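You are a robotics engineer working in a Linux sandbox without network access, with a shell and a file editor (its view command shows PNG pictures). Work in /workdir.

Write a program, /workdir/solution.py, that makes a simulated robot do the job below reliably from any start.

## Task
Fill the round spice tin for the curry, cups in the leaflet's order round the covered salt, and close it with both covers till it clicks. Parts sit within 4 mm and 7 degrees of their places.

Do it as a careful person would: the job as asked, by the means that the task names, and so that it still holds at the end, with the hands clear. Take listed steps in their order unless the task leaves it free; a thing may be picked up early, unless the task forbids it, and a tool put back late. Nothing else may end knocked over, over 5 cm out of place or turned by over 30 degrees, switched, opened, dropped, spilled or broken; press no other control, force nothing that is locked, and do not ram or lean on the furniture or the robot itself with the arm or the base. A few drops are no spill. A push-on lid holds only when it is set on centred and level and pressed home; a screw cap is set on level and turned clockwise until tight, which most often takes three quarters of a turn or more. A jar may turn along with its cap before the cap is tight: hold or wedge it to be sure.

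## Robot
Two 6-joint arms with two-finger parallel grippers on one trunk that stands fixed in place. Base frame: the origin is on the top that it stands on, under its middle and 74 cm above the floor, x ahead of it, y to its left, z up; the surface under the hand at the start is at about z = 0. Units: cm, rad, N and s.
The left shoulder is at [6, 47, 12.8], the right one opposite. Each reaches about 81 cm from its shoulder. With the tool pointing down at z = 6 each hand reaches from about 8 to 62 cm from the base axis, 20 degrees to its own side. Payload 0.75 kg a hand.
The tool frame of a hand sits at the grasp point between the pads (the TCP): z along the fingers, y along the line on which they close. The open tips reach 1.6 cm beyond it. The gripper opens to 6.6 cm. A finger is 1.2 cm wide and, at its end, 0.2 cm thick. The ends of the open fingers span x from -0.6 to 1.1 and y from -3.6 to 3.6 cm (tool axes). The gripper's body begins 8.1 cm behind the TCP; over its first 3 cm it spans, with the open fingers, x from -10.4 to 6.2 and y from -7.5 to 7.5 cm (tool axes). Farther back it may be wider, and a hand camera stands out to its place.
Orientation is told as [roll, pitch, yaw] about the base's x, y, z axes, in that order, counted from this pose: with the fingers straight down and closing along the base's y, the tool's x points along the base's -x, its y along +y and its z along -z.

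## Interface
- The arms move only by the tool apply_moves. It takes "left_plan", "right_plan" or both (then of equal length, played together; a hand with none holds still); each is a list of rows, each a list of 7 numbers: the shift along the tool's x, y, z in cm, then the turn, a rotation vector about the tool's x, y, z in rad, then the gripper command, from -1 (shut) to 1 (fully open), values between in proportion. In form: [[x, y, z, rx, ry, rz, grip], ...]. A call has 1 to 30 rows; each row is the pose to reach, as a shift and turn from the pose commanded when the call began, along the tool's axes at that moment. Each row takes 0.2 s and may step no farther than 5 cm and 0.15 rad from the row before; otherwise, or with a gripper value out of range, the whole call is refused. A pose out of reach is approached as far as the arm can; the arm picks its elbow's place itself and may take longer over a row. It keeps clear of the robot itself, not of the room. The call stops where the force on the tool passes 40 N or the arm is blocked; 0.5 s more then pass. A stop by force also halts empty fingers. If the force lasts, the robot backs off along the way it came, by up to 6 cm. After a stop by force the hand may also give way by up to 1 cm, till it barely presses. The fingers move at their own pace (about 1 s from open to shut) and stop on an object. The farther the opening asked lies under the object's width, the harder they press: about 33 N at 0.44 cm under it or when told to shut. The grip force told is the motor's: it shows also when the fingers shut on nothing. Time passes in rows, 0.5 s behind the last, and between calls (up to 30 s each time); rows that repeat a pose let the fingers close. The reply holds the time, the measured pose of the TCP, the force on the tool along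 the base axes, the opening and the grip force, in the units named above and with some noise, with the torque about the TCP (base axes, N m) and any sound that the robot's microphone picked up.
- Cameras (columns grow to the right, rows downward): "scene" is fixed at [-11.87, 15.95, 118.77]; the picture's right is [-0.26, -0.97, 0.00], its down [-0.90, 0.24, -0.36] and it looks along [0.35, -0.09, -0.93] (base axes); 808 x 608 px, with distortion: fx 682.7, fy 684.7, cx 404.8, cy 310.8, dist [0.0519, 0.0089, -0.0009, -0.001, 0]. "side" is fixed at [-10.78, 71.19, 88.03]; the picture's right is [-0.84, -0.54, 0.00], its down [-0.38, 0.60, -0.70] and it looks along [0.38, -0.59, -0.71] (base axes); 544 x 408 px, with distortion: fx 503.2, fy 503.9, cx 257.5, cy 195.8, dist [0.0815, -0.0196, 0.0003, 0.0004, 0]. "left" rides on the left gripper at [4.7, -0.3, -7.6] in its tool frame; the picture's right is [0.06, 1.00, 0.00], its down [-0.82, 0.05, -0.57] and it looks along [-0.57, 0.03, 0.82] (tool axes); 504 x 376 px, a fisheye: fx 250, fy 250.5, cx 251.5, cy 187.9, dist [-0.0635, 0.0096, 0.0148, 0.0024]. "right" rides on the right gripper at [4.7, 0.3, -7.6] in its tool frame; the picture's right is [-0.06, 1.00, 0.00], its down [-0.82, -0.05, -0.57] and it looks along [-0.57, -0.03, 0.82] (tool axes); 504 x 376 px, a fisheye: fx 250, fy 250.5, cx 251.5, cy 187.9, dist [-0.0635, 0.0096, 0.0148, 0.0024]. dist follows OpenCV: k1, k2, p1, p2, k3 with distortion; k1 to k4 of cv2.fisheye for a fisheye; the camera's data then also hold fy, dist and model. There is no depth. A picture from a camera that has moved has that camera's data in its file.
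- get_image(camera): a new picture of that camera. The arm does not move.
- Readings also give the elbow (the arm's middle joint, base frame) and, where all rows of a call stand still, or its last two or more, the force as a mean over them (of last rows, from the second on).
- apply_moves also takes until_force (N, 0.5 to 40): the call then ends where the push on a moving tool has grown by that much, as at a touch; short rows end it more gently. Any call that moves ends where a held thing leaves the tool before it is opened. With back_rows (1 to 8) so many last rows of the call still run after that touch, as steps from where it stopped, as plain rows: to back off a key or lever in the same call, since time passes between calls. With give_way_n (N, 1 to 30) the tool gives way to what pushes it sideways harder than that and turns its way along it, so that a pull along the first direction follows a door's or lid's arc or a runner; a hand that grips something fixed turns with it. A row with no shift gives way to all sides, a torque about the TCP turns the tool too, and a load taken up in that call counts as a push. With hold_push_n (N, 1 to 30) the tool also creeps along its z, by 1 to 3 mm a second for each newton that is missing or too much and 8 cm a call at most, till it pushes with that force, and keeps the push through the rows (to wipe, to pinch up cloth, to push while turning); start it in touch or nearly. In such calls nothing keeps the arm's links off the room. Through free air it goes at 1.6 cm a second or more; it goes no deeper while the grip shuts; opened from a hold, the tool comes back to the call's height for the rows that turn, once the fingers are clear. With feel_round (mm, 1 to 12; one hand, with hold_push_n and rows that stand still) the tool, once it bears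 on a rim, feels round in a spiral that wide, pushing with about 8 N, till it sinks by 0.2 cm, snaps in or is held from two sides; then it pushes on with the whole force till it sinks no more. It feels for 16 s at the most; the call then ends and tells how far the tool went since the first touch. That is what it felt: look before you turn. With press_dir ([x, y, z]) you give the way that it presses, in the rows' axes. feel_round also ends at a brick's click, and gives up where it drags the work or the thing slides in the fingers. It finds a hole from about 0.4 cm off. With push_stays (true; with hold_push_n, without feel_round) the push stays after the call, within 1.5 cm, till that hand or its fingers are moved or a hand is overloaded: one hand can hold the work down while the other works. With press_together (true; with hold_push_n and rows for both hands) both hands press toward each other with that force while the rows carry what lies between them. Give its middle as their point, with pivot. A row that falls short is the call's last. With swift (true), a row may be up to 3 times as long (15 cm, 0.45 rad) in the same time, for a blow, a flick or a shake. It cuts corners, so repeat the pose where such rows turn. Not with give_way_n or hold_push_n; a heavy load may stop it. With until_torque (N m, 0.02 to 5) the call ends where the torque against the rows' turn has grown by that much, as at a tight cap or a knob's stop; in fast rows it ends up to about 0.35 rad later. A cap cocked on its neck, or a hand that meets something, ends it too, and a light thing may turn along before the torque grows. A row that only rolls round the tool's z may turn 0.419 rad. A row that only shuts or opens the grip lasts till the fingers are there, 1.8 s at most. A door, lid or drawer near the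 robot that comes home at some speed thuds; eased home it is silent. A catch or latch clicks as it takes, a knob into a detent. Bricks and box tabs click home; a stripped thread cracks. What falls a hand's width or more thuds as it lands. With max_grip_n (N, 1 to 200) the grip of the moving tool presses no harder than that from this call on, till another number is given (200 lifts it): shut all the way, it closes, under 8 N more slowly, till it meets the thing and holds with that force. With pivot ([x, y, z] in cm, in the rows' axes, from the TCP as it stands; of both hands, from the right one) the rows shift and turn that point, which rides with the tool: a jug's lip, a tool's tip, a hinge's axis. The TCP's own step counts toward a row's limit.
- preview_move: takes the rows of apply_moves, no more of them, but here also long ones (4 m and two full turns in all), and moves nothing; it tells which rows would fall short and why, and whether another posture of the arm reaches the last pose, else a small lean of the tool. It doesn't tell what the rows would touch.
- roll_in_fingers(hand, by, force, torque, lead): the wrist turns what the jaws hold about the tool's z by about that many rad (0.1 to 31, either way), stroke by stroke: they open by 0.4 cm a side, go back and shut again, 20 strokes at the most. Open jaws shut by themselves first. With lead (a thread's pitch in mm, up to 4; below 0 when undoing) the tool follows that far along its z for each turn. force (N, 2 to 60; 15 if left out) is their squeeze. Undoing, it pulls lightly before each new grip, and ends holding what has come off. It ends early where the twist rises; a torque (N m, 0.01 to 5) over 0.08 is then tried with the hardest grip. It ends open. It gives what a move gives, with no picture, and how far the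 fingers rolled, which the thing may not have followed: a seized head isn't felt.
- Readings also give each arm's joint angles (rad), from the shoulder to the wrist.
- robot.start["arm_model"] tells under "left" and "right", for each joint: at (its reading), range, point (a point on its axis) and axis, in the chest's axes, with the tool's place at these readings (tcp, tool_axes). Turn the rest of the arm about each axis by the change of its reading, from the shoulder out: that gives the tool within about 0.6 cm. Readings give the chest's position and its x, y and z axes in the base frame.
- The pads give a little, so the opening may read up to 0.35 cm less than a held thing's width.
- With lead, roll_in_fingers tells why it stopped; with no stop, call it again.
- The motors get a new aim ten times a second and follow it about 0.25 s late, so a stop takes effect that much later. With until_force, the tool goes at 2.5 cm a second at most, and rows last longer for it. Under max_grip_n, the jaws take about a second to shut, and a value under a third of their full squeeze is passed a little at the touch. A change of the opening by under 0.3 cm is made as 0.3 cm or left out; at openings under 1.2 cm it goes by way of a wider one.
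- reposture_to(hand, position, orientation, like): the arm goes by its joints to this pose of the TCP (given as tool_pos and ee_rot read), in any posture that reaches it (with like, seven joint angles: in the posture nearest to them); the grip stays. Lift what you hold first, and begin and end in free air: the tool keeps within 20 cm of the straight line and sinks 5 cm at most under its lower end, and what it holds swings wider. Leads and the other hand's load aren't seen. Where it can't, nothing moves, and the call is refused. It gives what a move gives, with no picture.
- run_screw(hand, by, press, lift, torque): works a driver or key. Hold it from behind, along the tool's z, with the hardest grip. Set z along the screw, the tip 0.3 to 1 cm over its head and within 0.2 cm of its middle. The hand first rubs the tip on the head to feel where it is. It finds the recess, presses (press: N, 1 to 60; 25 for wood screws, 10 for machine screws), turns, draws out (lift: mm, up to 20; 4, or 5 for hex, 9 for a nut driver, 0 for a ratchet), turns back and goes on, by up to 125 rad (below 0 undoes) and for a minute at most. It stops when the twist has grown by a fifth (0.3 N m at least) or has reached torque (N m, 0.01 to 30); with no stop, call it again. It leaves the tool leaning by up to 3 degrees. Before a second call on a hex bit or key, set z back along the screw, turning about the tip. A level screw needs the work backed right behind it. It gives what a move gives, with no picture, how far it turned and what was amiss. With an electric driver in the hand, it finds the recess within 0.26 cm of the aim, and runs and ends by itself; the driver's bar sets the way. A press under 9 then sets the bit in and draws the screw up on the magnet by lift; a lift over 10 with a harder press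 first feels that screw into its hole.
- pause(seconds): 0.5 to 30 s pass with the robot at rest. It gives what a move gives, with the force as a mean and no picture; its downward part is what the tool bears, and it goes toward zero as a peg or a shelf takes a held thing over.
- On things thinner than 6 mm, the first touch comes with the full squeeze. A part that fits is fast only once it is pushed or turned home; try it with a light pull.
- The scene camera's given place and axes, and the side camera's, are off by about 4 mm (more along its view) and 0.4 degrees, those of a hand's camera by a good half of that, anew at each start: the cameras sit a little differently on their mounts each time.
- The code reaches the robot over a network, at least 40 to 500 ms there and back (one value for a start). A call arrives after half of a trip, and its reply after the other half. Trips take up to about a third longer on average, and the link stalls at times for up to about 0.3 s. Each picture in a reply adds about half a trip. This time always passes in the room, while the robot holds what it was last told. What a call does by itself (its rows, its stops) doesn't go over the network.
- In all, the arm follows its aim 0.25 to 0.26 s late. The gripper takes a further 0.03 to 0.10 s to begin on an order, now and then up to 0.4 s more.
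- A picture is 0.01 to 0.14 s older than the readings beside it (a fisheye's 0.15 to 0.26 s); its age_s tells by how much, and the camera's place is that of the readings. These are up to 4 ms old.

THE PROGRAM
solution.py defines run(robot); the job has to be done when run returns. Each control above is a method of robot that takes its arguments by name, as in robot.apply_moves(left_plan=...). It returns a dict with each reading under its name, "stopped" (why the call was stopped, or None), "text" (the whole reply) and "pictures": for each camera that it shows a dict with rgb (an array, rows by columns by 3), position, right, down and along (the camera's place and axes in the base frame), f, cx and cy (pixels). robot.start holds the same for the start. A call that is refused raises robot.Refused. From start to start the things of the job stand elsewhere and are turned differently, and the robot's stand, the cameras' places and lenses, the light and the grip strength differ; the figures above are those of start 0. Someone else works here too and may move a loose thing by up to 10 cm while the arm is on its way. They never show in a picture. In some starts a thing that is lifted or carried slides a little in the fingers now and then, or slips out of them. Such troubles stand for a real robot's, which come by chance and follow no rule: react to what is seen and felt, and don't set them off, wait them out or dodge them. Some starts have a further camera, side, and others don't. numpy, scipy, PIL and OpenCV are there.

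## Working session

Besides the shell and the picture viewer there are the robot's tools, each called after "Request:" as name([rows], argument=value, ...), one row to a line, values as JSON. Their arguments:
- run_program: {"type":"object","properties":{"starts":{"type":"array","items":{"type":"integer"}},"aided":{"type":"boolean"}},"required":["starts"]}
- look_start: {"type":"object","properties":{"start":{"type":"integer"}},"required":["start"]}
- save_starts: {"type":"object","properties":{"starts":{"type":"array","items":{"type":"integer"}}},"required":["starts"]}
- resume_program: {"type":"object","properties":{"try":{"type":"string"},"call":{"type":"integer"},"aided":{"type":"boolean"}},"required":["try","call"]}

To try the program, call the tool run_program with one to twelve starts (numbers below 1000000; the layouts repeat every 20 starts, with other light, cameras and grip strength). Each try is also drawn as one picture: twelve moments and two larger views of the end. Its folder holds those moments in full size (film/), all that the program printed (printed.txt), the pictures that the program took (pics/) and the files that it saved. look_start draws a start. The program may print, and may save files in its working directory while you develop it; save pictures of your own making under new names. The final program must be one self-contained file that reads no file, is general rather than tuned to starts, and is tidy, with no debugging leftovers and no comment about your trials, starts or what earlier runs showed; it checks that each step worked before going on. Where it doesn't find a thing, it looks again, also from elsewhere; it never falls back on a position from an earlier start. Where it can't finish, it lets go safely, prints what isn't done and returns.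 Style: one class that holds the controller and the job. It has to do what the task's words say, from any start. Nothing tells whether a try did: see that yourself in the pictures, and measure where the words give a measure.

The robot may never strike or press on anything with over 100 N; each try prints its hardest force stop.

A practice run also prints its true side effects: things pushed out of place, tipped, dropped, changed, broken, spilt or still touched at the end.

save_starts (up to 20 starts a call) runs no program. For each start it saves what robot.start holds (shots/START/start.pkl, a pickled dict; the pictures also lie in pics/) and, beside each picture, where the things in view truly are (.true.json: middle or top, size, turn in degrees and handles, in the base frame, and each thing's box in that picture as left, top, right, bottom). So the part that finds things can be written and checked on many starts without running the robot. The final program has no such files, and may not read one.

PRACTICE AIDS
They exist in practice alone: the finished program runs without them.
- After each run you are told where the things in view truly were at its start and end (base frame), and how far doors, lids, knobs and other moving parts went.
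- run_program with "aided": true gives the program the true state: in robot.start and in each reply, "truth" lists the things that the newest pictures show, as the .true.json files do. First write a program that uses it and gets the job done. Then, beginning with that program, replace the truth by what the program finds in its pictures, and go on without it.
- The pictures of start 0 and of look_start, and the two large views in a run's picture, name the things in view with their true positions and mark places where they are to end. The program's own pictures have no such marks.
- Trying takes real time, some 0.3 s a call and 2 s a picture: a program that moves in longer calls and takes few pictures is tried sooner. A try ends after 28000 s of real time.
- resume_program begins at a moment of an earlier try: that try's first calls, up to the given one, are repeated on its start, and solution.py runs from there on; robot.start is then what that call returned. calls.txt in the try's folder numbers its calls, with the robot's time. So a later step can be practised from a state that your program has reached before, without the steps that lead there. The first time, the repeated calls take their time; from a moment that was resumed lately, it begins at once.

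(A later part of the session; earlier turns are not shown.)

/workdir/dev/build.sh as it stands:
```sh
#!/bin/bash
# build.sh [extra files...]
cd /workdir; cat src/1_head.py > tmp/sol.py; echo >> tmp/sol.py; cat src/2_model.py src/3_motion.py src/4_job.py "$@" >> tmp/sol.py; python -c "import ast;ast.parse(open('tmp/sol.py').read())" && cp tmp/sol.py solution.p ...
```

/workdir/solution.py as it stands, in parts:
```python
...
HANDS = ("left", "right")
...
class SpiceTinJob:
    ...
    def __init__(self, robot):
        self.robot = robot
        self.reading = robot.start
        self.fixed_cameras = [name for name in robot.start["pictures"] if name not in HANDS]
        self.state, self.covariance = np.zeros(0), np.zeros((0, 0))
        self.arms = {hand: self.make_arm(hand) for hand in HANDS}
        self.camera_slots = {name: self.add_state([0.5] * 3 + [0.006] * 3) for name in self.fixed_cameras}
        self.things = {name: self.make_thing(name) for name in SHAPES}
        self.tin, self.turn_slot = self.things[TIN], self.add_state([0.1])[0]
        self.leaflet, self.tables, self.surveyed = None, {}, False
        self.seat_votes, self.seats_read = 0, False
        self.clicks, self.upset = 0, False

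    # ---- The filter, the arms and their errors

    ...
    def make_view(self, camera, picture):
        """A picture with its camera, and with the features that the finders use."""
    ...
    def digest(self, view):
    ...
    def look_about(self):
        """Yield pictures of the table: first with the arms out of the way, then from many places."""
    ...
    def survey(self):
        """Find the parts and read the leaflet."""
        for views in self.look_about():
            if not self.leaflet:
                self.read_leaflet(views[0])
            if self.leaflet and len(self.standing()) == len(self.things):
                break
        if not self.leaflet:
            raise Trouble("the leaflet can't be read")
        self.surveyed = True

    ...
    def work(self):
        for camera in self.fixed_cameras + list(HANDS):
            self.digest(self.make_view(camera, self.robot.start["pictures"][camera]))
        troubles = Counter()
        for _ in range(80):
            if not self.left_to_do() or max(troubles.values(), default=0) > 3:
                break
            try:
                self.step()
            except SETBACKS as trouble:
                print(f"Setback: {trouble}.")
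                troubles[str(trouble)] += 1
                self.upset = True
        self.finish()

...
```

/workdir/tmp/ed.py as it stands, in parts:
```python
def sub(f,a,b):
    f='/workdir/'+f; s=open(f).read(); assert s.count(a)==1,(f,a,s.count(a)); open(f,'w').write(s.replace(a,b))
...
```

View /workdir/tmp/o.png

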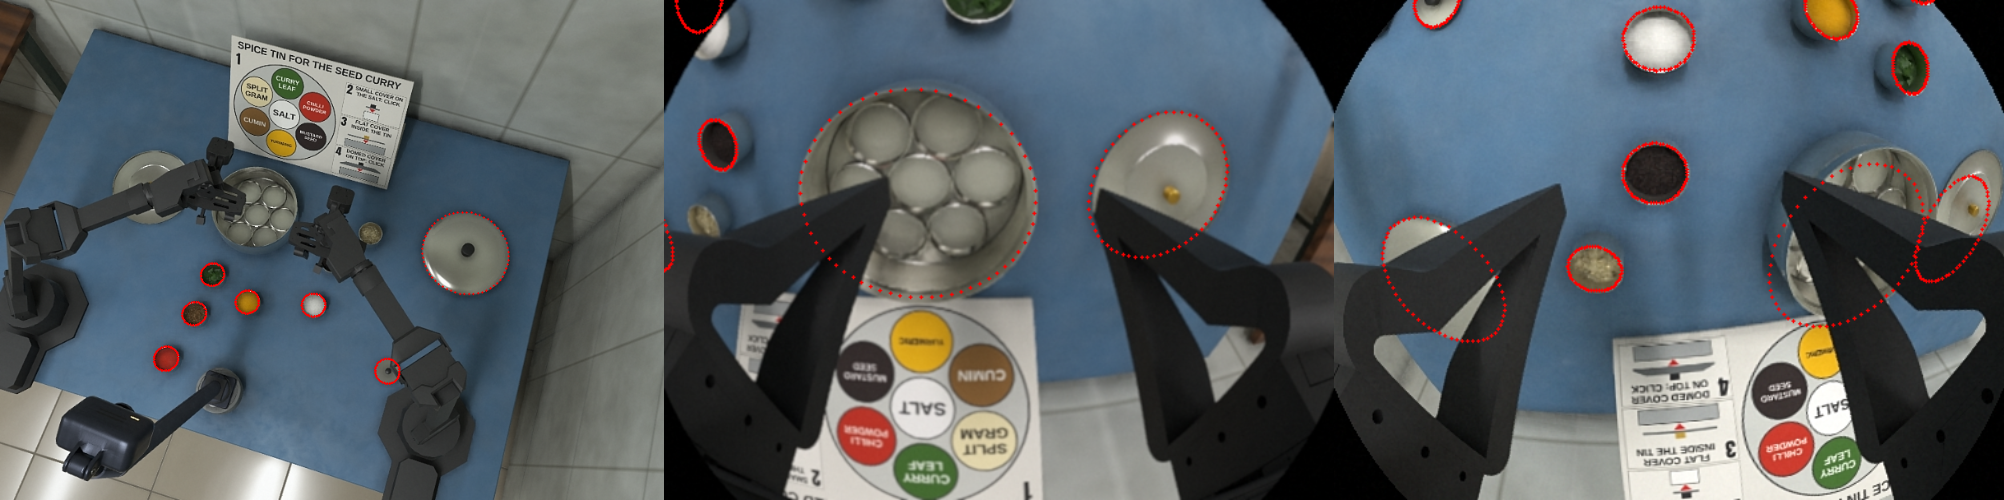

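```bash
cd /workdir; cp -r src old/src_027b; cat dev/debug.py; cat tmp/ed.py; cat dev/ev.sh
```

```text
# ======== practice only ========
import copy, pickle, traceback, time as _time
np.set_printoptions(precision=2, suppress=True, linewidth=220)
_NM = {'round spice tin': TIN, 'flat inner cover': FLAT_COVER}


class Recorder:
    def __init__(s, robot):
        s.robot, s.start, s.Refused, s.calls, s.n = robot, robot.start, getattr(robot, 'Refused', Exception), [], 0

    def __getattr__(s, name):
        def call(**kw):
            r = getattr(s.robot, name)(**kw)
            s.n += 1
            k = dict(r)
            k['pictures'] = {c: {**p, 'rgb': cv2.imencode('.png', p['rgb'])[1]} for c, p in r.get('pictures', {}).items()}
            s.calls.append((name, kw, k)); s.last = r
            return r
        return call


class Debug(SpiceTinJob):
    out = []
    snaps = {}
    truth = {}
    washeld = set()

    def step(s):
        try: super().step()
        except Trouble as t: s.log('TROUBLE', t); raise Trouble(str(t).replace('; the commanded pose is now the measured one', '')[-46:])

    def note(s, t): print('T', t)

    def bear_down(s, arm, pose, force):
        super().bear_down(arm, pose, force)
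        s.log('  bear', force, s.held_place(arm) - s.target(arm.held.thing), 'F', s.reading[arm.hand + '_mean force'])

    def log(s, *a):
        s.out.append(f'{s.robot.n:4d} {s.reading["time_s"]:6.1f} ' + ' '.join(str(x) for x in a))

    def send(s, arm, rows, **o):
        super().send(arm, rows, **o)
        ex = [l for l in s.reading['text'].split('\n') if not l.startswith(('left_', 'right_', 'chest', 'time_s', 'left joints', 'right joints'))]
        if ex or o: s.log('   TEXT', o, ex, s.reading['stopped'])

    def follow(s, arm, poses, *a, **o):
        p0 = s.tool_pose(arm)[0]
        r = super().follow(arm, poses, *a, **o)
        p, R = s.tool_pose(arm); h = arm.hand
        s.log('  fine' if o.get('fine') else '  move', h[0], len(poses), 'by', poses[-1][0] - p0, 'err', p - poses[-1][0], np.degrees(turn_vector(R @ poses[-1][1].T)).round(1),
              'F', np.array(s.reading.get(h + '_mean force', s.reading[h + '_contact_force'])).round(0), 'op', s.opening(arm), 'b', (arm.bias * 1000).round().astype(int))
        return r

    def set_fingers(s, arm, opening, **o):
        p0 = s.tool_pose(arm)[0]
        super().set_fingers(arm, opening, **o)
        s.log('  fingers', round(opening, 2), '->', s.opening(arm), s.reading[arm.hand + '_grasp_force'], 'shift', s.tool_pose(arm)[0] - p0)

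    def look(s, camera):
        arm = s.arms.get(camera)
        p0 = s.tool_pose(arm)[0] if arm else 0
        snap = copy.deepcopy({k: x for k, x in s.__dict__.items() if k not in ('robot', 'out', 'snaps', 'reading')})
        v = super().look(camera)
        s.snaps[s.robot.n] = snap; v.n = s.robot.n
        t = ''
        T = s.robot.last.get('truth') or []
        T = T['things'] if isinstance(T, dict) else T
        T = {_NM.get(x['name'], x['name'].replace(' cup', '')): x for x in T}
        if arm:
            p, R = s.tool_pose(arm); t = f'inn {p - p0}'
            if arm.held:
                h = arm.held; up = R @ h.up
                t += f' HELD 1.00{" SLID" * bool(np.linalg.norm(h.offset - h.gripped[0]) > .3)} off {h.offset} at {p + R @ h.offset} tilt {np.degrees(up[:2]).round(1)}'
                if h.thing.name in T:
                    x = T[h.thing.name]; t += f' true {x["centre"][:2]} {x["foot_top_z"]} {x["tilt"]}'
        for k, x in T.items():
            old = s.truth.get(k)
            if old and k in s.things and s.things[k].where != 'hand' and k not in s.washeld and (np.linalg.norm(np.array(x['centre']) - old['centre']) > 0.6 or abs(x['tilt'] - old['tilt']) > 3): s.log('MOVED', k, old['centre'], x['centre'], x['tilt'], old['yaw'], x['yaw'])
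            if k in s.washeld and s.things[k].where != 'hand': s.log('   RELEASED', k, x['centre'], x['foot_top_z'], 'tilt', x['tilt'], 'tin', s.truth[TIN]['centre'] if TIN in s.truth else ''); s.washeld.discard(k)
            s.truth[k] = x
        s.washeld |= {k for k, x in s.things.items() if x.where == 'hand'}
        s.log(' look', camera, len(v.seen), 'missed %s' % v.missed if v.missed else '', t)
        return v

    def pick(s, thing, way):
        s.log('PICK', thing.name, s.place_of(thing), way.arm.hand, 'cost %.1f lean %.0f shift %.2f head %.0f' % (way.cost, np.degrees(way.lean), way.shift, np.degrees(way.first)), 'RELAY %s' % way.spot if way.spot is not None else '')
        return super().pick(thing, way)

    def rise(s, arm, *a):
        if arm.held: s.washeld.add(arm.held.thing.name)
        return super().rise(arm, *a)

    def find_pose(s, thing, spot, views):
        r = super().find_pose(thing, spot, views); x = s.truth.get(thing.name, {})
        s.log('POSE', thing.name, 'at', spot[:2], 'score %.2f' % r[0], 'mid', r[1], 'up', r[2], 'tilt %.0f' % np.degrees(np.arccos(r[2][2])), 'true', x.get('centre'), x.get('tilt'), 'views', [v.n for v in views])
        return r

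    def plan_rescue(s, thing, mid, up, *a):
        w = super().plan_rescue(thing, mid, up, *a)
        s.log('RESCUE', thing.name, w.arm.hand, 'cost %.1f slant %.0f' % (w.cost, np.degrees(slant_of(up @ w.pose[1]))), 'open', w.opening, 'lean', w.lean and round(np.degrees(w.lean))); return w

    def examine(s, thing, spot, *a):
        r = super().examine(thing, spot, *a); s.log('EXAMINED', thing.name, spot[:2], r, thing.where); return r

    def read_seats(s):
        super().read_seats(); s.log('SEATS %.1f' % np.degrees(s.state[s.turn_slot]), 'true', (s.truth[TIN]['yaw'] + 60) % 60 - 30 if TIN in s.truth else '')

    def put(s, thing, way, *a):
        s.log('PUT', thing.name, s.target(thing), 'head %.0f' % np.degrees(way.last))
        r = super().put(thing, way, *a)
        s.log('DONE', thing.name, 'off', s.place_of(thing) - s.target(thing), 'turn %.1f' % np.degrees(s.state[s.turn_slot]), (s.truth[TIN]['yaw'] + 60) % 60 - 30 if TIN in s.truth else '')
        return r


def run(robot):
    rec = Recorder(robot)
    job = Debug(rec); job.out = []
    t0 = _time.process_time()
    try:
        job.work()
    except Exception:
        job.log(traceback.format_exc()); print(traceback.format_exc()[-500:])
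    finally:
        print('calls', rec.n, 'time', job.reading['time_s'], 'cpu %.0f' % (_time.process_time() - t0))
        open('log.txt', 'w').write('\n'.join(job.out) + '\n')
        if type(robot).__name__ != 'Replay': pickle.dump((robot.start, rec.calls), open('rec.pkl', 'wb')); pickle.dump(job.snaps, open('snaps.pkl', 'wb'))
def sub(f,a,b):
    f='/workdir/'+f; s=open(f).read(); assert s.count(a)==1,(f,a,s.count(a)); open(f,'w').write(s.replace(a,b))
def between(f,a,b,new):
    f='/workdir/'+f; s=open(f).read(); assert s.count(a)==1,(a,s.count(a)); i=s.index(a); j=s.index(b,i+1); open(f,'w').write(s[:i]+new+s[j:])
H,M,V,J='src/1_head.py','src/2_model.py','src/3_motion.py','src/4_job.py'
#!/bin/bash
for r in "$@"; do echo "== $r"; grep -E "TROUBLE|MOVED|POSE|RESCUE|EXAMINED|SLID|DROP|Error" $r/log.txt | grep -v "TROUBLE drop" | sed 's/; the commanded pose is now the measured one//; s/  */ /g' | cut -c1-${W:-200}; done
```

```bash
cd /workdir; python - <<'E'
exec(open('tmp/ed.py').read())
sub(M,'''        self.clicks, self.upset = 0, False
''','''        self.clicks, self.upset = 0, False
        self.early_views = [self.make_view(hand, robot.start["pictures"][hand]) for hand in HANDS]
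''')
sub(J,'''        """Find the parts and read the leaflet."""
        for views in self.look_about():
''','''        """Find the parts and read the leaflet. The hands' first pictures are used once there are landmarks for them."""
        for views in self.look_about():
            while self.early_views:
                self.digest(self.early_views.pop())
''')
sub(J,'''        for camera in self.fixed_cameras + list(HANDS):
            self.digest(''','''        for camera in self.fixed_cameras:
            self.digest(''')
E
cat > dev/noside.py <<'E'

_run = run
def run(robot):
    robot.start["pictures"].pop("side", None)
    _run(robot)
E
dev/build.sh dev/debug.py dev/noside.py; awk 'length>120' src/*.py; grep -n "def work" -A4 solution.py
```

```text
1710:    def work(self):
1711-        for camera in self.fixed_cameras:
1712-            self.digest(self.make_view(camera, self.robot.start["pictures"][camera]))
1713-        troubles = Counter()
1714-        for _ in range(80):
```

Request:
run_program(starts=[523,514,532,578,547,69,77,82], aided=true)

```text
start 523: the program ran to its end; ended at 791 s after 509 calls; force stops 0; side effects: none; picture: runs/032_start523/film.png
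truly, at the start (base frame, cm): round spice tin middle [43.0, 6.1, 3.3], turned 7.0 degrees; salt cup middle [24.8, -14.5, 1.7], turned -96.0 degrees; turmeric cup middle [21.0, 0.5, 1.7], turned -8.0 degrees; mustard seed cup middle [36.4, -15.5, 1.7], turned 143.0 degrees; chilli powder cup middle [3.2, 13.8, 1.7], turned -79.0 degrees; curry leaf cup middle [24.8, 10.5, 1.7], turned 115.0 degrees; split gram cup middle [45.8, -22.2, 1.7], turned -126.0 degrees; cumin cup middle [14.8, 11.3, 1.7], turned 89.0 degrees; flat inner cover middle [42.4, 33.5, 0.9], turned 123.0 degrees; salt cover middle [15.6, -35.3, 1.0], turned 135.0 degrees; domed cover middle [48.6, -45.6, 2.1], turned -117.0 degrees; leaflet middle [68.3, -1.6, 13.3], turned -89.0 degrees
truly, at the end (base frame, cm): round spice tin middle [43.0, 5.9, 3.3], turned 6.0 degrees; salt cup middle [42.9, 5.9, 2.1], turned -72.0 degrees; turmeric cup middle [37.3, 8.5, 2.1], turned 34.0 degrees; mustard seed cup middle [37.8, 2.2, 2.1], turned 103.0 degrees; chilli powder cup middle [43.8, -0.4, 2.1], turned -73.0 degrees; curry leaf cup middle [48.9, 3.4, 2.1], turned 143.0 degrees; split gram cup middle [48.1, 9.7, 2.1], turned 42.0 degrees; cumin cup middle [42.4, 12.2, 2.1], turned 72.0 degrees; flat inner cover middle [42.9, 5.8, 6.3], turned 93.0 degrees; salt cover middle [42.9, 5.9, 4.3], turned 177.0 degrees; domed cover middle [43.0, 5.9, 7.7], turned -79.0 degrees
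Setback: w 12 (left hand): the held thing left the tool.
Setback: w 6 (right hand): the held thing left the tool.
Setback: the salt cover does not go in.
The tin is filled and has clicked shut.
calls 509 time 791.2 cpu 57

start 514: the program ran to its end; ended at 600 s after 384 calls; force stops 0; side effects: none; picture: runs/032_start514/film.png
truly, at the start (base frame, cm): round spice tin middle [36.4, -6.9, 3.3], turned -177.0 degrees; salt cup middle [12.9, -8.9, 1.7], turned -58.0 degrees; turmeric cup middle [41.8, 13.9, 1.7], turned 29.0 degrees; mustard seed cup middle [15.8, 6.4, 1.7], turned -120.0 degrees; chilli powder cup middle [24.5, 45.3, 1.7], turned -80.0 degrees; curry leaf cup middle [27.3, 20.9, 1.7], turned -92.0 degrees; split gram cup middle [17.6, -22.2, 1.7], turned -61.0 degrees; cumin cup middle [25.0, 30.6, 1.7], turned 128.0 degrees; flat inner cover middle [48.0, 46.7, 0.9], turned -159.0 degrees; salt cover middle [19.0, -38.1, 1.0], turned -119.0 degrees; domed cover middle [40.8, -36.3, 2.1], turned -123.0 degrees; leaflet middle [60.6, 10.6, 13.3], turned -84.0 degrees
truly, at the end (base frame, cm): round spice tin middle [36.4, -6.9, 3.3], turned -176.0 degrees; salt cup middle [36.3, -7.0, 2.1], turned -83.0 degrees; turmeric cup middle [30.6, -4.0, 2.1], turned 43.0 degrees; mustard seed cup middle [31.2, -10.5, 2.1], turned 1.0 degrees; chilli powder cup middle [36.7, -13.3, 2.1], turned -134.0 degrees; curry leaf cup middle [42.0, -9.8, 2.1], turned -72.0 degrees; split gram cup middle [41.7, -3.4, 2.1], turned -88.0 degrees; cumin cup middle [36.0, -0.6, 2.1], turned 82.0 degrees; flat inner cover middle [36.3, -7.0, 6.3], turned 135.0 degrees; salt cover middle [36.3, -7.0, 4.3], turned -45.0 degrees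; domed cover middle [36.4, -6.9, 7.7], turned -86.0 degrees
Setback: w 9 (right hand): the held thing left the tool.
Setback: w 6 (right hand): the held thing left the tool.
The tin is filled and has clicked shut.
calls 384 time 600.1 cpu 39

start 532: the program ran to its end; ended at 503 s after 324 calls; force stops 0; side effects: none; picture: runs/032_start532/film.png
truly, at the start (base frame, cm): round spice tin middle [42.8, 14.3, 3.3], turned -50.0 degrees; salt cup middle [27.6, -8.9, 1.7], turned 84.0 degrees; turmeric cup middle [20.5, 13.1, 1.7], turned -19.0 degrees; mustard seed cup middle [56.0, -4.9, 1.7], turned -176.0 degrees; chilli powder cup middle [9.8, 17.5, 1.7], turned -69.0 degrees; curry leaf cup middle [19.4, 0.3, 1.7], turned -91.0 degrees; split gram cup middle [15.1, -11.0, 1.7], turned -161.0 degrees; cumin cup middle [28.5, 55.7, 1.7], turned -70.0 degrees; flat inner cover middle [52.6, 49.4, 0.9], turned -161.0 degrees; salt cover middle [12.1, -21.6, 1.0], turned 39.0 degrees; domed cover middle [47.3, -24.8, 2.1], turned -96.0 degrees; leaflet middle [74.0, 8.9, 13.3], turned -90.0 degrees
truly, at the end (base frame, cm): round spice tin middle [42.9, 14.2, 3.3], turned -50.0 degrees; salt cup middle [42.9, 14.3, 2.1], turned 112.0 degrees; turmeric cup middle [36.9, 16.4, 2.1], turned 18.0 degrees; mustard seed cup middle [38.0, 10.2, 2.1], turned -26.0 degrees; chilli powder cup middle [44.0, 7.9, 2.1], turned -77.0 degrees; curry leaf cup middle [48.9, 12.0, 2.1], turned -37.0 degrees; split gram cup middle [47.7, 18.4, 2.1], turned -40.0 degrees; cumin cup middle [41.8, 20.4, 2.1], turned 177.0 degrees; flat inner cover middle [42.9, 14.2, 6.2], turned 155.0 degrees; salt cover middle [42.9, 14.3, 4.3], turned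 82.0 degrees; domed cover middle [42.9, 14.2, 7.7], turned -26.0 degrees
The tin is filled and has clicked shut.
calls 324 time 503.3 cpu 31

start 578: the program ran to its end; ended at 530 s after 337 calls; force stops 0; side effects: none; picture: runs/032_start578/film.png
truly, at the start (base frame, cm): round spice tin middle [41.5, -1.5, 3.3], turned -88.0 degrees; salt cup middle [14.6, -30.9, 1.7], turned -90.0 degrees; turmeric cup middle [34.3, 17.8, 1.7], turned 142.0 degrees; mustard seed cup middle [24.7, -14.4, 1.7], turned 143.0 degrees; chilli powder cup middle [19.8, 16.6, 1.7], turned 53.0 degrees; curry leaf cup middle [20.8, 5.8, 1.7], turned 72.0 degrees; split gram cup middle [17.6, -4.6, 1.7], turned -30.0 degrees; cumin cup middle [31.1, 28.3, 1.7], turned 78.0 degrees; flat inner cover middle [41.2, 48.9, 0.9], turned -171.0 degrees; salt cover middle [38.5, -18.1, 1.0], turned 43.0 degrees; domed cover middle [52.3, -43.0, 2.1], turned -155.0 degrees; leaflet middle [69.9, -0.8, 13.3], turned -96.0 degrees
truly, at the end (base frame, cm): round spice tin middle [41.2, -1.9, 3.3], turned -88.0 degrees; turmeric cup middle [34.9, -2.1, 2.1], turned -139.0 degrees; mustard seed cup middle [38.1, -7.5, 2.1], turned 130.0 degrees; chilli powder cup middle [44.5, -7.3, 2.1], turned 59.0 degrees; curry leaf cup middle [47.5, -1.6, 2.1], turned 10.0 degrees; split gram cup middle [44.1, 3.7, 2.1], turned 36.0 degrees; cumin cup middle [37.7, 3.4, 2.1], turned 56.0 degrees; flat inner cover middle [41.1, -1.9, 6.2], turned 132.0 degrees; domed cover middle [41.2, -1.9, 7.7], turned -108.0 degrees
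Setback: the turmeric is not where it was.
Setback: ow 6 (left hand): the held thing left the tool.
The tin is filled and has clicked shut.
calls 337 time 529.7 cpu 36

start 547: the program ran to its end; ended at 627 s after 336 calls; force stops 0; side effects: none; picture: runs/032_start547/film.png
truly, at the start (base frame, cm): round spice tin middle [38.6, -0.9, 3.3], turned -82.0 degrees; salt cup middle [19.8, -21.0, 1.7], turned 45.0 degrees; turmeric cup middle [21.6, 8.2, 1.7], turned 153.0 degrees; mustard seed cup middle [16.4, -33.6, 1.7], turned 79.0 degrees; chilli powder cup middle [56.7, 3.3, 1.7], turned 72.0 degrees; curry leaf cup middle [19.3, 26.3, 1.7], turned -168.0 degrees; split gram cup middle [35.2, -19.6, 1.7], turned -78.0 degrees; cumin cup middle [25.2, 17.6, 1.7], turned 22.0 degrees; flat inner cover middle [40.0, 41.6, 0.9], turned 31.0 degrees; salt cover middle [18.1, -9.6, 1.0], turned -141.0 degrees; domed cover middle [52.0, -37.5, 2.1], turned 104.0 degrees; leaflet middle [72.9, 1.2, 13.3], turned -88.0 degrees
truly, at the end (base frame, cm): round spice tin middle [38.7, -0.8, 3.3], turned -82.0 degrees; salt cup middle [38.6, -0.7, 2.1], turned 41.0 degrees; turmeric cup middle [32.4, -1.5, 2.1], turned -140.0 degrees; mustard seed cup middle [36.2, -6.6, 2.1], turned 84.0 degrees; chilli powder cup middle [42.5, -5.8, 2.1], turned 48.0 degrees; curry leaf cup middle [44.9, 0.0, 2.1], turned -122.0 degrees; split gram cup middle [41.1, 5.2, 2.1], turned 110.0 degrees; cumin cup middle [34.8, 4.3, 2.1], turned 23.0 degrees; flat inner cover middle [38.6, -0.7, 6.2], turned -17.0 degrees; salt cover middle [38.6, -0.7, 4.3], turned -159.0 degrees; domed cover middle [38.7, -0.8, 7.7], turned 147.0 degrees
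Setback: the salt is not where it was.
The tin is filled and has clicked shut.
calls 336 time 627.2 cpu 33

start 69: the program ran to its end; ended at 576 s after 352 calls; force stops 0; side effects: none; picture: runs/032_start69/film.png
truly, at the start (base frame, cm): round spice tin middle [18.6, -10.7, 3.3], turned -86.0 degrees; salt cup middle [15.9, -31.3, 1.7], turned -103.0 degrees; turmeric cup middle [11.9, 12.5, 1.7], turned -24.0 degrees; mustard seed cup middle [33.6, -50.5, 1.7], turned -166.0 degrees; chilli powder cup middle [32.6, 24.0, 1.7], turned -174.0 degrees; curry leaf cup middle [23.1, 18.1, 1.7], turned -165.0 degrees; split gram cup middle [54.3, -10.7, 1.7], turned -55.0 degrees; cumin cup middle [51.0, 2.5, 1.7], turned 38.0 degrees; flat inner cover middle [58.4, 32.5, 0.9], turned -63.0 degrees; salt cover middle [34.8, -23.8, 1.0], turned -25.0 degrees; domed cover middle [51.5, -47.3, 2.1], turned 104.0 degrees; leaflet middle [71.8, -10.6, 13.3], turned -87.0 degrees
truly, at the end (base frame, cm): round spice tin middle [18.6, -10.7, 3.3], turned -86.0 degrees; salt cup middle [18.7, -10.7, 2.1], turned -88.0 degrees; turmeric cup middle [12.3, -11.2, 2.1], turned 69.0 degrees; mustard seed cup middle [15.9, -16.4, 2.1], turned -104.0 degrees; chilli powder cup middle [22.2, -15.9, 2.1], turned 132.0 degrees; curry leaf cup middle [24.9, -10.2, 2.1], turned 146.0 degrees; split gram cup middle [21.3, -4.9, 2.1], turned -27.0 degrees; cumin cup middle [15.0, -5.6, 2.1], turned 82.0 degrees; flat inner cover middle [18.7, -10.7, 6.2], turned -124.0 degrees; salt cover middle [18.7, -10.7, 4.3], turned 7.0 degrees; domed cover middle [18.6, -10.7, 7.7], turned 175.0 degrees
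Setback: w 9 (right hand): the held thing left the tool.
Setback: ow 8 (left hand): the held thing left the tool.
The tin is filled and has clicked shut.
calls 352 time 575.7 cpu 36

start 77: the program ran to its end; ended at 523 s after 320 calls; force stops 0; side effects: none; picture: runs/032_start77/film.png
truly, at the start (base frame, cm): round spice tin middle [37.1, -3.6, 3.3], turned -179.0 degrees; salt cup middle [16.6, -21.6, 1.7], turned -14.0 degrees; turmeric cup middle [46.2, 11.6, 1.7], turned -175.0 degrees; mustard seed cup middle [19.2, 1.3, 1.7], turned 84.0 degrees; chilli powder cup middle [25.5, 29.2, 1.7], turned -157.0 degrees; curry leaf cup middle [31.2, 12.8, 1.7], turned 94.0 degrees; split gram cup middle [27.4, -44.0, 1.7], turned 91.0 degrees; cumin cup middle [8.4, 31.8, 1.7], turned 19.0 degrees; flat inner cover middle [54.3, 40.2, 0.9], turned 132.0 degrees; salt cover middle [19.7, -30.3, 1.0], turned -75.0 degrees; domed cover middle [46.7, -28.0, 2.1], turned -85.0 degrees; leaflet middle [71.9, -1.3, 13.3], turned -91.0 degrees
truly, at the end (base frame, cm): round spice tin middle [37.0, -3.8, 3.3], turned -178.0 degrees; salt cup middle [36.9, -3.8, 2.1], turned -24.0 degrees; turmeric cup middle [31.4, -0.8, 2.1], turned -166.0 degrees; mustard seed cup middle [31.5, -7.3, 2.1], turned -106.0 degrees; chilli powder cup middle [37.1, -10.2, 2.1], turned 165.0 degrees; curry leaf cup middle [42.5, -6.8, 2.1], turned 102.0 degrees; split gram cup middle [42.4, -0.6, 2.1], turned 114.0 degrees; cumin cup middle [36.8, 2.4, 2.1], turned 27.0 degrees; flat inner cover middle [37.0, -3.7, 6.2], turned 80.0 degrees; salt cover middle [36.9, -3.8, 4.3], turned -74.0 degrees; domed cover middle [37.0, -3.8, 7.7], turned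 -51.0 degrees
Setback: the mustard seed is not where it was.
The tin is filled and has clicked shut.
calls 320 time 523.1 cpu 34

start 82: the program ran to its end; ended at 524 s after 312 calls; force stops 0; side effects: none; picture: runs/032_start82/film.png
truly, at the start (base frame, cm): round spice tin middle [32.9, -5.2, 3.3], turned -88.0 degrees; salt cup middle [14.3, -1.5, 1.7], turned -59.0 degrees; turmeric cup middle [27.1, 11.0, 1.7], turned 6.0 degrees; mustard seed cup middle [12.2, -12.2, 1.7], turned 172.0 degrees; chilli powder cup middle [49.3, 8.8, 1.7], turned 158.0 degrees; curry leaf cup middle [21.3, 29.0, 1.7], turned 40.0 degrees; split gram cup middle [30.9, -24.2, 1.7], turned -89.0 degrees; cumin cup middle [9.9, 25.0, 1.7], turned 171.0 degrees; flat inner cover middle [45.9, 33.5, 0.9], turned 180.0 degrees; salt cover middle [44.6, -23.9, 1.0], turned 169.0 degrees; domed cover middle [39.3, -43.2, 2.1], turned 79.0 degrees; leaflet middle [67.7, -10.9, 13.3], turned -92.0 degrees
truly, at the end (base frame, cm): round spice tin middle [32.9, -5.3, 3.3], turned -88.0 degrees; salt cup middle [33.0, -5.3, 2.1], turned -82.0 degrees; turmeric cup middle [26.6, -5.6, 2.1], turned 90.0 degrees; mustard seed cup middle [30.0, -10.8, 2.1], turned 145.0 degrees; chilli powder cup middle [36.2, -10.7, 2.1], turned 114.0 degrees; curry leaf cup middle [39.3, -5.0, 2.1], turned 83.0 degrees; split gram cup middle [35.8, 0.4, 2.1], turned -69.0 degrees; cumin cup middle [29.6, 0.0, 2.1], turned -173.0 degrees; flat inner cover middle [32.9, -5.3, 6.3], turned 136.0 degrees; salt cover middle [33.0, -5.3, 4.3], turned -167.0 degrees; domed cover middle [32.9, -5.3, 7.7], turned 131.0 degrees
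The tin is filled and has clicked shut.
calls 312 time 524.0 cpu 30
```

```bash
cd /workdir; ls runs | tail -14; W=190 dev/ev.sh runs/032_start* | grep -v SLID | sed 's/views.*//'
```

```text
027_start104
027_start105
027_start106
027_start107
027_start108
027_start109
032_start514
032_start523
032_start532
032_start547
032_start578
032_start69
032_start77
032_start82
== runs/032_start514
 88 149.2 TROUBLE stopped in row 9 (right hand): the held thing left the tool
 99 169.1 EXAMINED chilli powder [13.85 -5.75] True table
 219 348.3 TROUBLE stopped in row 6 (right hand): the held thing left the tool
 230 366.4 EXAMINED split gram [ 17.3 -22.06] True table
 343 528.7 POSE flat cover at [35.74 -6.65] score 0.64 mid [35.71 -6.62 5.71] up [0.01 0. 1. ] tilt 1 true [36.2, -7.0, 6.3] 1 
== runs/032_start523
 69 104.5 TROUBLE stopped in row 12 (left hand): the held thing left the tool
 79 122.8 EXAMINED chilli powder [ 4.95 15.02] True table
 264 419.5 TROUBLE stopped in row 6 (right hand): the held thing left the tool
 275 440.4 POSE salt cover at [43.15 6.69] score 0.83 mid [43.62 6.75 3.91] up [-0.2 -0.04 0.98] tilt 12 true [43.5, 6.0, 4.6] 13 
 281 454.4 POSE salt cover at [43.62 6.75] score 0.84 mid [43.63 6.77 3.93] up [-0.21 -0.06 0.98] tilt 13 true [43.5, 6.0, 4.6] 13 
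 281 454.4 RESCUE salt cover left cost -0.6 slant 2 open 2.3 lean None
 295 484.9 EXAMINED salt cover [43.15 6.69] True table
 370 574.5 TROUBLE the salt cover does not go in
 465 711.9 POSE flat cover at [42.98 6.65] score 0.60 mid [43. 6.66 5.61] up [ 0.03 -0.02 1. ] tilt 2 true [43.0, 5.9, 6.3] 0 
== runs/032_start532
 269 407.8 POSE flat cover at [42.31 14.03] score 0.65 mid [42.3 14.01 5.63] up [ 0.01 -0.01 1. ] tilt 1 true [42.9, 14.1, 6.2] 0 
== runs/032_start547
 15 36.3 MOVED salt [19.8, -21.0, 1.7] [26.1, -15.8, 1.7] 0 45.0 43.0
 15 36.3 TROUBLE the salt is not where it was
 300 550.0 POSE flat cover at [39.05 0.06] score 0.63 mid [38.99 -0. 5.6 ] up [-0.01 -0. 1. ] tilt 1 true [38.6, -0.7, 6.3] 1 
== runs/032_start578
 120 185.7 MOVED turmeric [34.3, 17.8, 1.7] [25.2, 20.9, 1.7] 0 142.0 141.0
 120 185.7 TROUBLE the turmeric is not where it was
 130 203.0 EXAMINED turmeric [24.33 20.35] True table
 139 216.6 TROUBLE stopped in row 6 (left hand): the held thing left the tool
 150 234.2 EXAMINED turmeric [24.6 20.34] True table
 297 457.7 POSE flat cover at [40.27 -2.12] score 0.62 mid [40.29 -2.14 5.69] up [ 0.01 -0.01 1. ] tilt 1 true [41.4, -1.6, 6.2] 0 
== runs/032_start69
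 128 199.9 TROUBLE stopped in row 9 (right hand): the held thing left the tool
 139 221.8 EXAMINED turmeric [10.8 11.66] True table
 269 431.2 TROUBLE stopped in row 8 (left hand): the held thing left the tool
 279 447.7 EXAMINED flat cover [55.63 22.74] True table
 314 504.8 POSE flat cover at [ 18.84 -11.08] score 0.65 mid [ 18.82 -11.1 5.64] up [-0.01 0.01 1. ] tilt 1 true [18.7, -10.7, 6.2] 1 
== runs/032_start77
 109 175.8 MOVED mustard seed [19.2, 1.3, 1.7] [22.2, -4.2, 1.7] 0 84.0 85.0
 109 175.8 TROUBLE the mustard seed is not where it was
 284 457.0 POSE flat cover at [37.34 -3.79] score 0.62 mid [37.28 -3.89 5.58] up [ 0.01 -0.01 1. ] tilt 1 true [37.0, -3.7, 6.2] 1 
== runs/032_start82
 275 450.2 POSE flat cover at [33.09 -5.65] score 0.59 mid [33.05 -5.61 5.69] up [ 0. -0.02 1. ] tilt 1 true [32.9, -5.3, 6.3] 0 
```

```bash
cd /workdir; grep -n "PICK salt cover" runs/032_start523/log.txt; n=$(grep -n "PICK salt cover" runs/032_start523/log.txt | head -1 | cut -d: -f1); m=$(grep -n "does not go in" runs/032_start523/log.txt | head -1 | cut -d: -f1); sed -n "${n},${m}p" runs/032_start523/log.txt | sed 's/  */ /g' | cut -c1-200 | grep -v TEXT | head -90
```

```text
298: 250  390.6 PICK salt cover [ 15.89 -34.69   0.  ] right cost 1.4 lean 35 shift 0.00 head -69 
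355: 296  484.9 PICK salt cover [19.1   7.42  0.  ] left cost 0.8 lean 5 shift 0.00 head -72 
445: 381  598.1 PICK salt cover [19.07  7.3   0.  ] left cost 0.9 lean 15 shift 0.00 head -72 
 250 390.6 PICK salt cover [ 15.89 -34.69 0. ] right cost 1.4 lean 35 shift 0.00 head -69 
 251 396.2 move l 18 by [-19.15 40.84 11.96] err [-0.21 -0.05 0.04] [ 0.2 -0.3 -0.2] F [5. 1. 3.] op 6.1 b [ -2 -12 -7 -10 4 -4]
 252 400.2 move r 15 by [-13.31 17.49 -11.2 ] err [0.15 0.39 0.4 ] [ 0.4 -1.4 0.5] F [1. 1. 3.] op 2.9 b [-3 3 -2 1 4 -5]
 253 400.2 look right 2 inn [-0.12 -0.1 0. ]
 254 402.9 move r 7 by [-0.01 -0.29 -6.95] err [ 0.03 0.15 -0.13] [-0.1 -0.2 -0.2] F [-0. 1. 3.] op 2.9 b [ -5 -7 3 2 7 -13]
 255 402.9 look right 1 inn [ 0.07 0.06 -0. ]
 256 404.3 fine r 1 by [-0.11 -0.21 0. ] err [ 0.03 -0.05 -0.07] [-0.3 0.1 -0. ] F [0. 2. 2.] op 2.9 b [ -4 -13 3 3 6 -12]
 257 406.1 move r 4 by [-0.03 0.05 -1.65] err [ 0.04 -0.02 0.16] [ 0.3 -0.2 0.2] F [-0. 1. 3.] op 2.9 b [ -5 -2 0 6 5 -13]
 258 406.1 look right 1 inn [ 0.01 -0.03 0.01]
 259 407.9 fingers 0 -> 1.25 20.1 shift [ 0.02 -0. -0.04]
 260 411.0 move r 10 by [0. 0. 8.42] err [-0.19 -0.12 -0.23] [-0.3 0.4 -0. ] F [ 0. 0. -4.] op 1.25 b [ -7 -6 -6 0 8 -13]
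 261 411.0 look right 1 inn [-0.01 -0. 0.01] HELD 1.00 off [ 1.13 -0.06 2.63] at [ 15.74 -34.78 8.21] tilt [0.1 0.1] true [15.4, -35.4] [8.2, 10.2] 1
 261 411.0 PUT salt cover [43.2 6.67 3.3 ] head 55
 262 416.9 move r 23 by [27.23 40.47 0.19] err [ 0.18 -0.27 -0.71] [-0.9 0.2 0.3] F [-6. -9. -1.] op 1.26 b [ -2 -15 -9 -1 5 -1]
 263 416.9 look right 6 inn [ 0.15 -0.11 -0.06] HELD 1.00 off [ 1.14 -0.06 2.67] at [43.54 6.26 7.58] tilt [0.1 1. ] true [43.5, 5.5] [7.5, 9.5] 1
 264 419.5 TROUBLE stopped in row 6 (right hand): the held thing left the tool; the commanded pose is now the measured one
 265 420.9 fingers 0.6 -> 0.6 0.0 shift [-0.05 0.04 0.01]
 266 423.0 move r 5 by [0. 0. 3.21] err [-0.01 0.03 -0.64] [-0.1 0.5 0.1] F [-0. -0. -4.] op 0.6 b [ 2 -9 -2 -9 4 6]
 267 428.6 move r 23 by [-13.51 -58.07 10.44] err [-0.2 -0.21 -0.07] [ 1. -0.5 -0.2] F [ 6. -1. 2.] op 0.6 b [ 28 -1 -11 -28 10 29]
 268 428.6 RELEASED salt cover [43.5, 6.0, 4.6] [2.8, 6.4] tilt 13 tin [43.1, 5.9, 3.3]
 268 428.6 look scene 9 missed {'salt'} 
 269 428.6 look scene 9 missed {'salt'} 
 270 433.9 move l 15 by [ 15.54 -36.18 -5.97] err [ 0.4 0.09 -0.44] [0.5 0.7 0.2] F [-7. 6. -3.] op 6.59 b [ 5 -36 17 -11 -12 -1]
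 271 433.9 look left 9 inn [ 0.05 -0.05 0.09]
 272 437.2 move l 9 by [-7.94 -2.3 0.35] err [ 0.09 -0.07 -0.14] [-0.2 0.1 -0.3] F [ 7. -6. 2.] op 6.59 b [ 7 -39 17 -17 -8 8]
 273 437.2 look left 10 inn [ 0.02 0.02 -0.06]
 274 440.4 move l 9 by [-2.99 -7.24 0.19] err [0.03 0.09 0.37] [-0.4 -0.2 0.3] F [-5. 8. -3.] op 6.59 b [ 9 -30 15 -18 -7 6]
 275 440.4 look left 9 inn [-0.03 0.05 -0.02]
 275 440.4 POSE salt cover at [43.15 6.69] score 0.83 mid [43.62 6.75 3.91] up [-0.2 -0.04 0.98] tilt 12 true [43.5, 6.0, 4.6] 13 views [271, 273, 275, 269]
 276 447.9 move l 16 by [10.18 5.53 -0.35] err [-0.08 -0.1 -0.35] [0.6 0.4 0.3] F [-9. 8. -3.] op 6.59 b [ 5 -40 22 -14 -14 -4]
 277 447.9 look left 9 inn [-0.03 -0.09 0.02]
 278 451.1 move l 9 by [-4.04 -1.09 0.33] err [ 0.02 0.06 -0.21] [-0. 0.1 -0.4] F [ 8. -8. 2.] op 6.59 b [ 7 -39 13 -16 -6 5]
 279 451.1 look left 10 inn [ 0.01 0.03 -0.04]
 280 454.4 move l 9 by [-1.6 -4.15 0.25] err [-0.01 -0. 0.38] [-0.4 -0.2 0.3] F [-4. 6. -2.] op 6.59 b [ 7 -33 15 -16 -7 -1]
 281 454.4 look left 9 inn [-0. 0.05 0.01]
 281 454.4 POSE salt cover at [43.62 6.75] score 0.84 mid [43.63 6.77 3.93] up [-0.21 -0.06 0.98] tilt 13 true [43.5, 6.0, 4.6] 13 views [271, 273, 275, 277, 279, 281, 269]
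 281 454.4 RESCUE salt cover left cost -0.6 slant 2 open 2.3 lean None
 282 461.8 move l 5 by [ 4.77 0.4 -4.19] err [-0.14 -0.09 -0.02] [ 0.3 0.2 -0.6] F [-6. 8. -2.] op 2.35 b [ 4 -35 18 -17 -12 8]
 283 463.6 move l 4 by [ 0.14 0.09 -1.98] err [ 0.04 -0.02 0.04] [ 0. -0. 0.1] F [ 0. -1. 2.] op 2.35 b [ 4 -37 22 -17 -14 7]
 284 463.6 look left 9 inn [ 0. -0.04 0.03]
 285 466.7 move l 8 by [-0.04 0.06 -4.07] err [-0.01 -0.03 0.02] [-0.1 -0.1 0.3] F [ 1. -1. 2.] op 2.35 b [ 4 -37 23 -16 -15 1]
 286 468.1 fingers 0 -> 1.26 20.1 shift [ 0.04 -0.01 -0.04]
 287 470.5 move l 7 by [0. 0. 5.38] err [ 0.06 0.06 -0.62] [0.3 0.2 0.1] F [-0. -0. -4.] op 1.26 b [ 5 -40 17 -16 -7 -2]
 288 470.5 look left 8 inn [-0.01 -0.03 -0.05] HELD 1.00 off [ 0.4 -0.06 2.49] at [43.76 6.8 8.37] tilt [-12.3 -4. ] true [43.5, 6.0] [7.5, 11.1] 13
 289 475.5 move l 18 by [-24.32 0.45 0.03] err [0.16 0.14 0.32] [-0.6 -0.3 -0.3] F [ 3. -8. 0.] op 1.26 b [ 9 -27 9 -15 -1 7]
 290 475.5 look left 4 inn [0.01 0.04 0.04] HELD 1.00 off [ 0.41 -0.05 2.46] at [19.19 7.67 8.79] tilt [-0.3 0.9] true [19.2, 7.0] [8.6, 10.6] 1
 291 478.5 move l 8 by [-0.18 -0.21 -7.6 ] err [-0.19 -0.1 0.25] [-0.4 0.1 -0.4] F [ 0. -0. 3.] op 1.26 b [ 6 -21 8 -19 0 13]
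 292 480.7 move l 6 by [ 0.19 0.1 -1.55] err [-0.03 -0.05 0.21] [ 0.1 -0.2 0.4] F [-1. 2. 7.] op 1.26 b [ 6 -21 8 -19 0 13]
 293 482.1 fingers 2.9 -> 2.83 0.1 shift [ 0.29 0.17 -0.21]
 294 484.9 move l 9 by [0. 0. 7.68] err [ 0.1 0.1 -0.32] [0.6 0. 0.5] F [-1. -0. -4.] op 2.86 b [ 7 -28 8 -15 -2 5]
 295 484.9 RELEASED salt cover [19.1, 6.8, 1.0] [0.0, 1.9] tilt 0 tin [43.1, 5.9, 3.3]
 295 484.9 look left 3 missed {'domed cover'} inn [-0.01 0. -0.06]
 295 484.9 EXAMINED salt cover [43.15 6.69] True table
 296 484.9 look scene 10 
 296 484.9 PICK salt cover [19.1 7.42 0. ] left cost 0.8 lean 5 shift 0.00 head -72 
 297 487.4 move l 3 by [-0.26 -0.18 1.34] err [ 0.06 -0.08 0.08] [-0.3 -0. -0.1] F [ 3. -8. 1.] op 2.86 b [ 8 -28 10 -16 0 8]
 298 487.4 look left 6 inn [-0. 0.01 -0.01]
 299 490.1 move l 7 by [-0.04 0.1 -6.62] err [-0.07 -0.07 0.38] [-0.3 -0.1 -0.1] F [ 1. -1. 3.] op 2.86 b [ 7 -20 12 -17 -4 9]
 300 490.1 look left 1 inn [ 0.05 0. -0.04]
 301 492.4 move l 5 by [ 0.01 0.07 -2.19] err [-0.1 -0.06 -0.13] [ 0.1 0.1 -0.3] F [ 0. -0. 2.] op 2.86 b [ 5 -23 13 -19 -3 14]
 302 492.4 look left 1 inn [-0. -0.01 -0.03]
 303 494.2 fingers 0 -> 1.26 20.1 shift [-0.03 0.08 -0.08]
 304 497.2 move l 10 by [0. 0. 8.4] err [ 0.09 0.19 -0.35] [ 0.6 -0.1 0.7] F [-0. 0. -4.] op 1.26 b [ 5 -28 8 -12 -2 0]
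 305 497.2 look left 4 inn [-0.02 0.01 0.05] HELD 1.00 off [ 0.39 -0.05 2.36] at [19.07 7.69 8.09] tilt [-0.1 -0.3] true [19.1, 7.0] [8.0, 10.0] 0
 305 497.2 PUT salt cover [43.19 6.67 3.3 ] head -47
 306 501.0 move l 12 by [24.18 -0.94 0.31] err [-0.03 -0.06 -0.29] [-0. 0.2 -0.4] F [-8. 9. -2.] op 1.26 b [ 6 -32 5 -16 2 8]
 307 501.0 look left 6 inn [-0.03 -0.03 0.08] HELD 1.00 SLID off [ 0.4 -0.04 2.97] at [43.15 6.57 7.57] tilt [-1.1 1.6] true [43.1, 5.8] [7.5, 9.5] 0
 308 502.9 move l 3 by [ 0.09 0.02 -0.28] err [0.03 0. 0.05] [0.2 0.1 0.4] F [-8. 10. -2.] op 1.26 b [ 5 -37 16 -14 -8 1]
 309 502.9 look left 6 inn [-0.02 0.02 0. ] HELD 1.00 SLID off [ 0.39 -0.03 2.99] at [43.2 6.7 7.34] tilt [-0.3 0.2] true [43.2, 5.9] [7.2, 9.4] 2
 310 504.9 move l 3 by [-0.01 -0.04 -1.44] err [ 0.03 -0.1 0.16] [-0.2 -0.1 -0.1] F [ 1. -1. 2.] op 1.26 b [ 5 -38 22 -16 -10 3]
 311 504.9 look left 6 inn [0.01 0. 0.01] HELD 1.00 SLID off [ 0.42 -0.03 2.94] at [43.2 6.59 6.11] tilt [ 0.5 -0.5] true [43.3, 5.8] [5.9, 8.1] 2
 312 507.0 move l 4 by [-0.05 0.1 -1.61] err [-0. 0.04 -0.32] [0.3 0.3 0.2] F [ 9. -10. 0.] op 1.26 b [ 5 -40 25 -15 -13 -1]
 313 507.0 look left 6 inn [-0.02 0.01 -0. ] HELD 1.00 SLID off [ 0.48 -0.05 2.75] at [43.07 6.76 4.37] tilt [ 1.6 -1.8] true [43.2, 5.9] [3.9, 6.1] 2
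 314 509.4 move l 5 by [ 0.03 -0.01 -1. ] err [-0.05 0.03 0.37] [-0.1 -0.1 -0. ] F [ 6. -7. 4.] op 1.26 b [ 5 -40 25 -15 -13 -1]
 315 511.2 bear 2 [-0.06 0.02 0.41] F [6.98, -8.08, 3.72]
 316 511.2 look left 6 inn [0. 0. 0.02] HELD 1.00 SLID off [ 0.43 -0.05 2.86] at [43.16 6.65 3.63] tilt [-1.3 1.7] true [43.2, 5.8] [3.4, 5.3] 0
 317 513.6 move l 5 by [ 0.08 -0.07 3.66] err [-0.06 0.04 -0.14] [-0. -0. 0.] F [-8. 9. -2.] op 1.26 b [ 5 -37 14 -15 -5 -2]
 318 513.6 look left 6 inn [ 0.03 -0.03 -0.01] HELD 1.00 SLID off [ 0.43 -0.03 2.95] at [43.16 6.69 7.06] tilt [ 0.2 -0.2] true [43.2, 5.9] [6.8, 9.0] 2
 319 515.5 move l 3 by [-0.01 0. -1.16] err [ 0.01 -0.04 -0.07] [ 0.1 0.1 -0. ] F [ 3. -3. 2.] op 1.26 b [ 4 -40 19 -14 -8 -2]
 320 515.5 look left 6 inn [-0.01 0.01 -0.01] HELD 1.00 SLID off [ 0.45 -0.04 2.96] at [43.13 6.68 5.81] tilt [ 0.2 -0.3] true [43.2, 5.8] [5.6, 7.8] 2
 321 517.5 move l 3 by [ 0.01 0.03 -1.31] err [-0.03 0.01 0.07] [ 0.2 0. -0.3] F [ 2. -3. 2.] op 1.26 b [ 3 -40 24 -13 -15 1]
 322 517.5 look left 6 inn [ 0.01 0. -0.01] HELD 1.00 SLID off [ 0.5 -0.06 2.86] at [43.08 6.75 4.66] tilt [ 0.9 -1.2] true [43.2, 5.9] [4.4, 6.6] 2
 323 519.8 move l 5 by [ 0.03 0.01 -1.3 ] err [-0.06 -0.04 0.24] [-0.1 0. -0. ] F [ 7. -8. 3.] op 1.26 b [ 3 -40 24 -13 -15 1]
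 324 521.6 bear 2 [-0.04 -0.05 0.28] F [7.3, -8.35, 3.24]
 325 521.6 look left 6 inn [-0.01 -0.01 -0.01] HELD 1.00 SLID off [ 0.44 -0.02 2.78] at [43.15 6.62 3.66] tilt [-0.2 0.3] true [43.2, 5.8] [3.4, 5.3] 0
 326 524.0 move l 5 by [-0.04 0.1 3.64] err [ 0.06 0.05 -0.24] [0. 0.2 0.2] F [-1. 1. -4.] op 1.26 b [ 6 -40 22 -15 -12 0]
 327 524.0 look left 6 inn [ 0.01 -0. -0.02] HELD 1.00 SLID off [ 0.44 -0.03 2.89] at [43.17 6.76 6.93] tilt [-0.7 0.9] true [43.2, 5.9] [6.8, 8.7] 0
 328 525.9 move l 3 by [-0.02 -0.09 -1.03] err [-0.04 -0. 0.15] [-0.1 -0.1 -0.1] F [-6. 6. -1.] op 1.26 b [ 5 -35 18 -15 -10 1]
 329 525.9 look left 5 inn [ 0.02 -0. 0.03] HELD 1.00 SLID off [ 0.45 -0.02 2.93] at [43.1 6.74 6.04] tilt [-0.2 0.2] true [43.1, 5.9] [5.9, 8.0] 1
 330 528.1 move l 4 by [ 0.02 -0.02 -1.54] err [-0.14 0. -0.4 ] [ 0.3 0.3 -0.1] F [-3. 3. 1.] op 1.26 b [ 3 -40 14 -14 -8 2]
```

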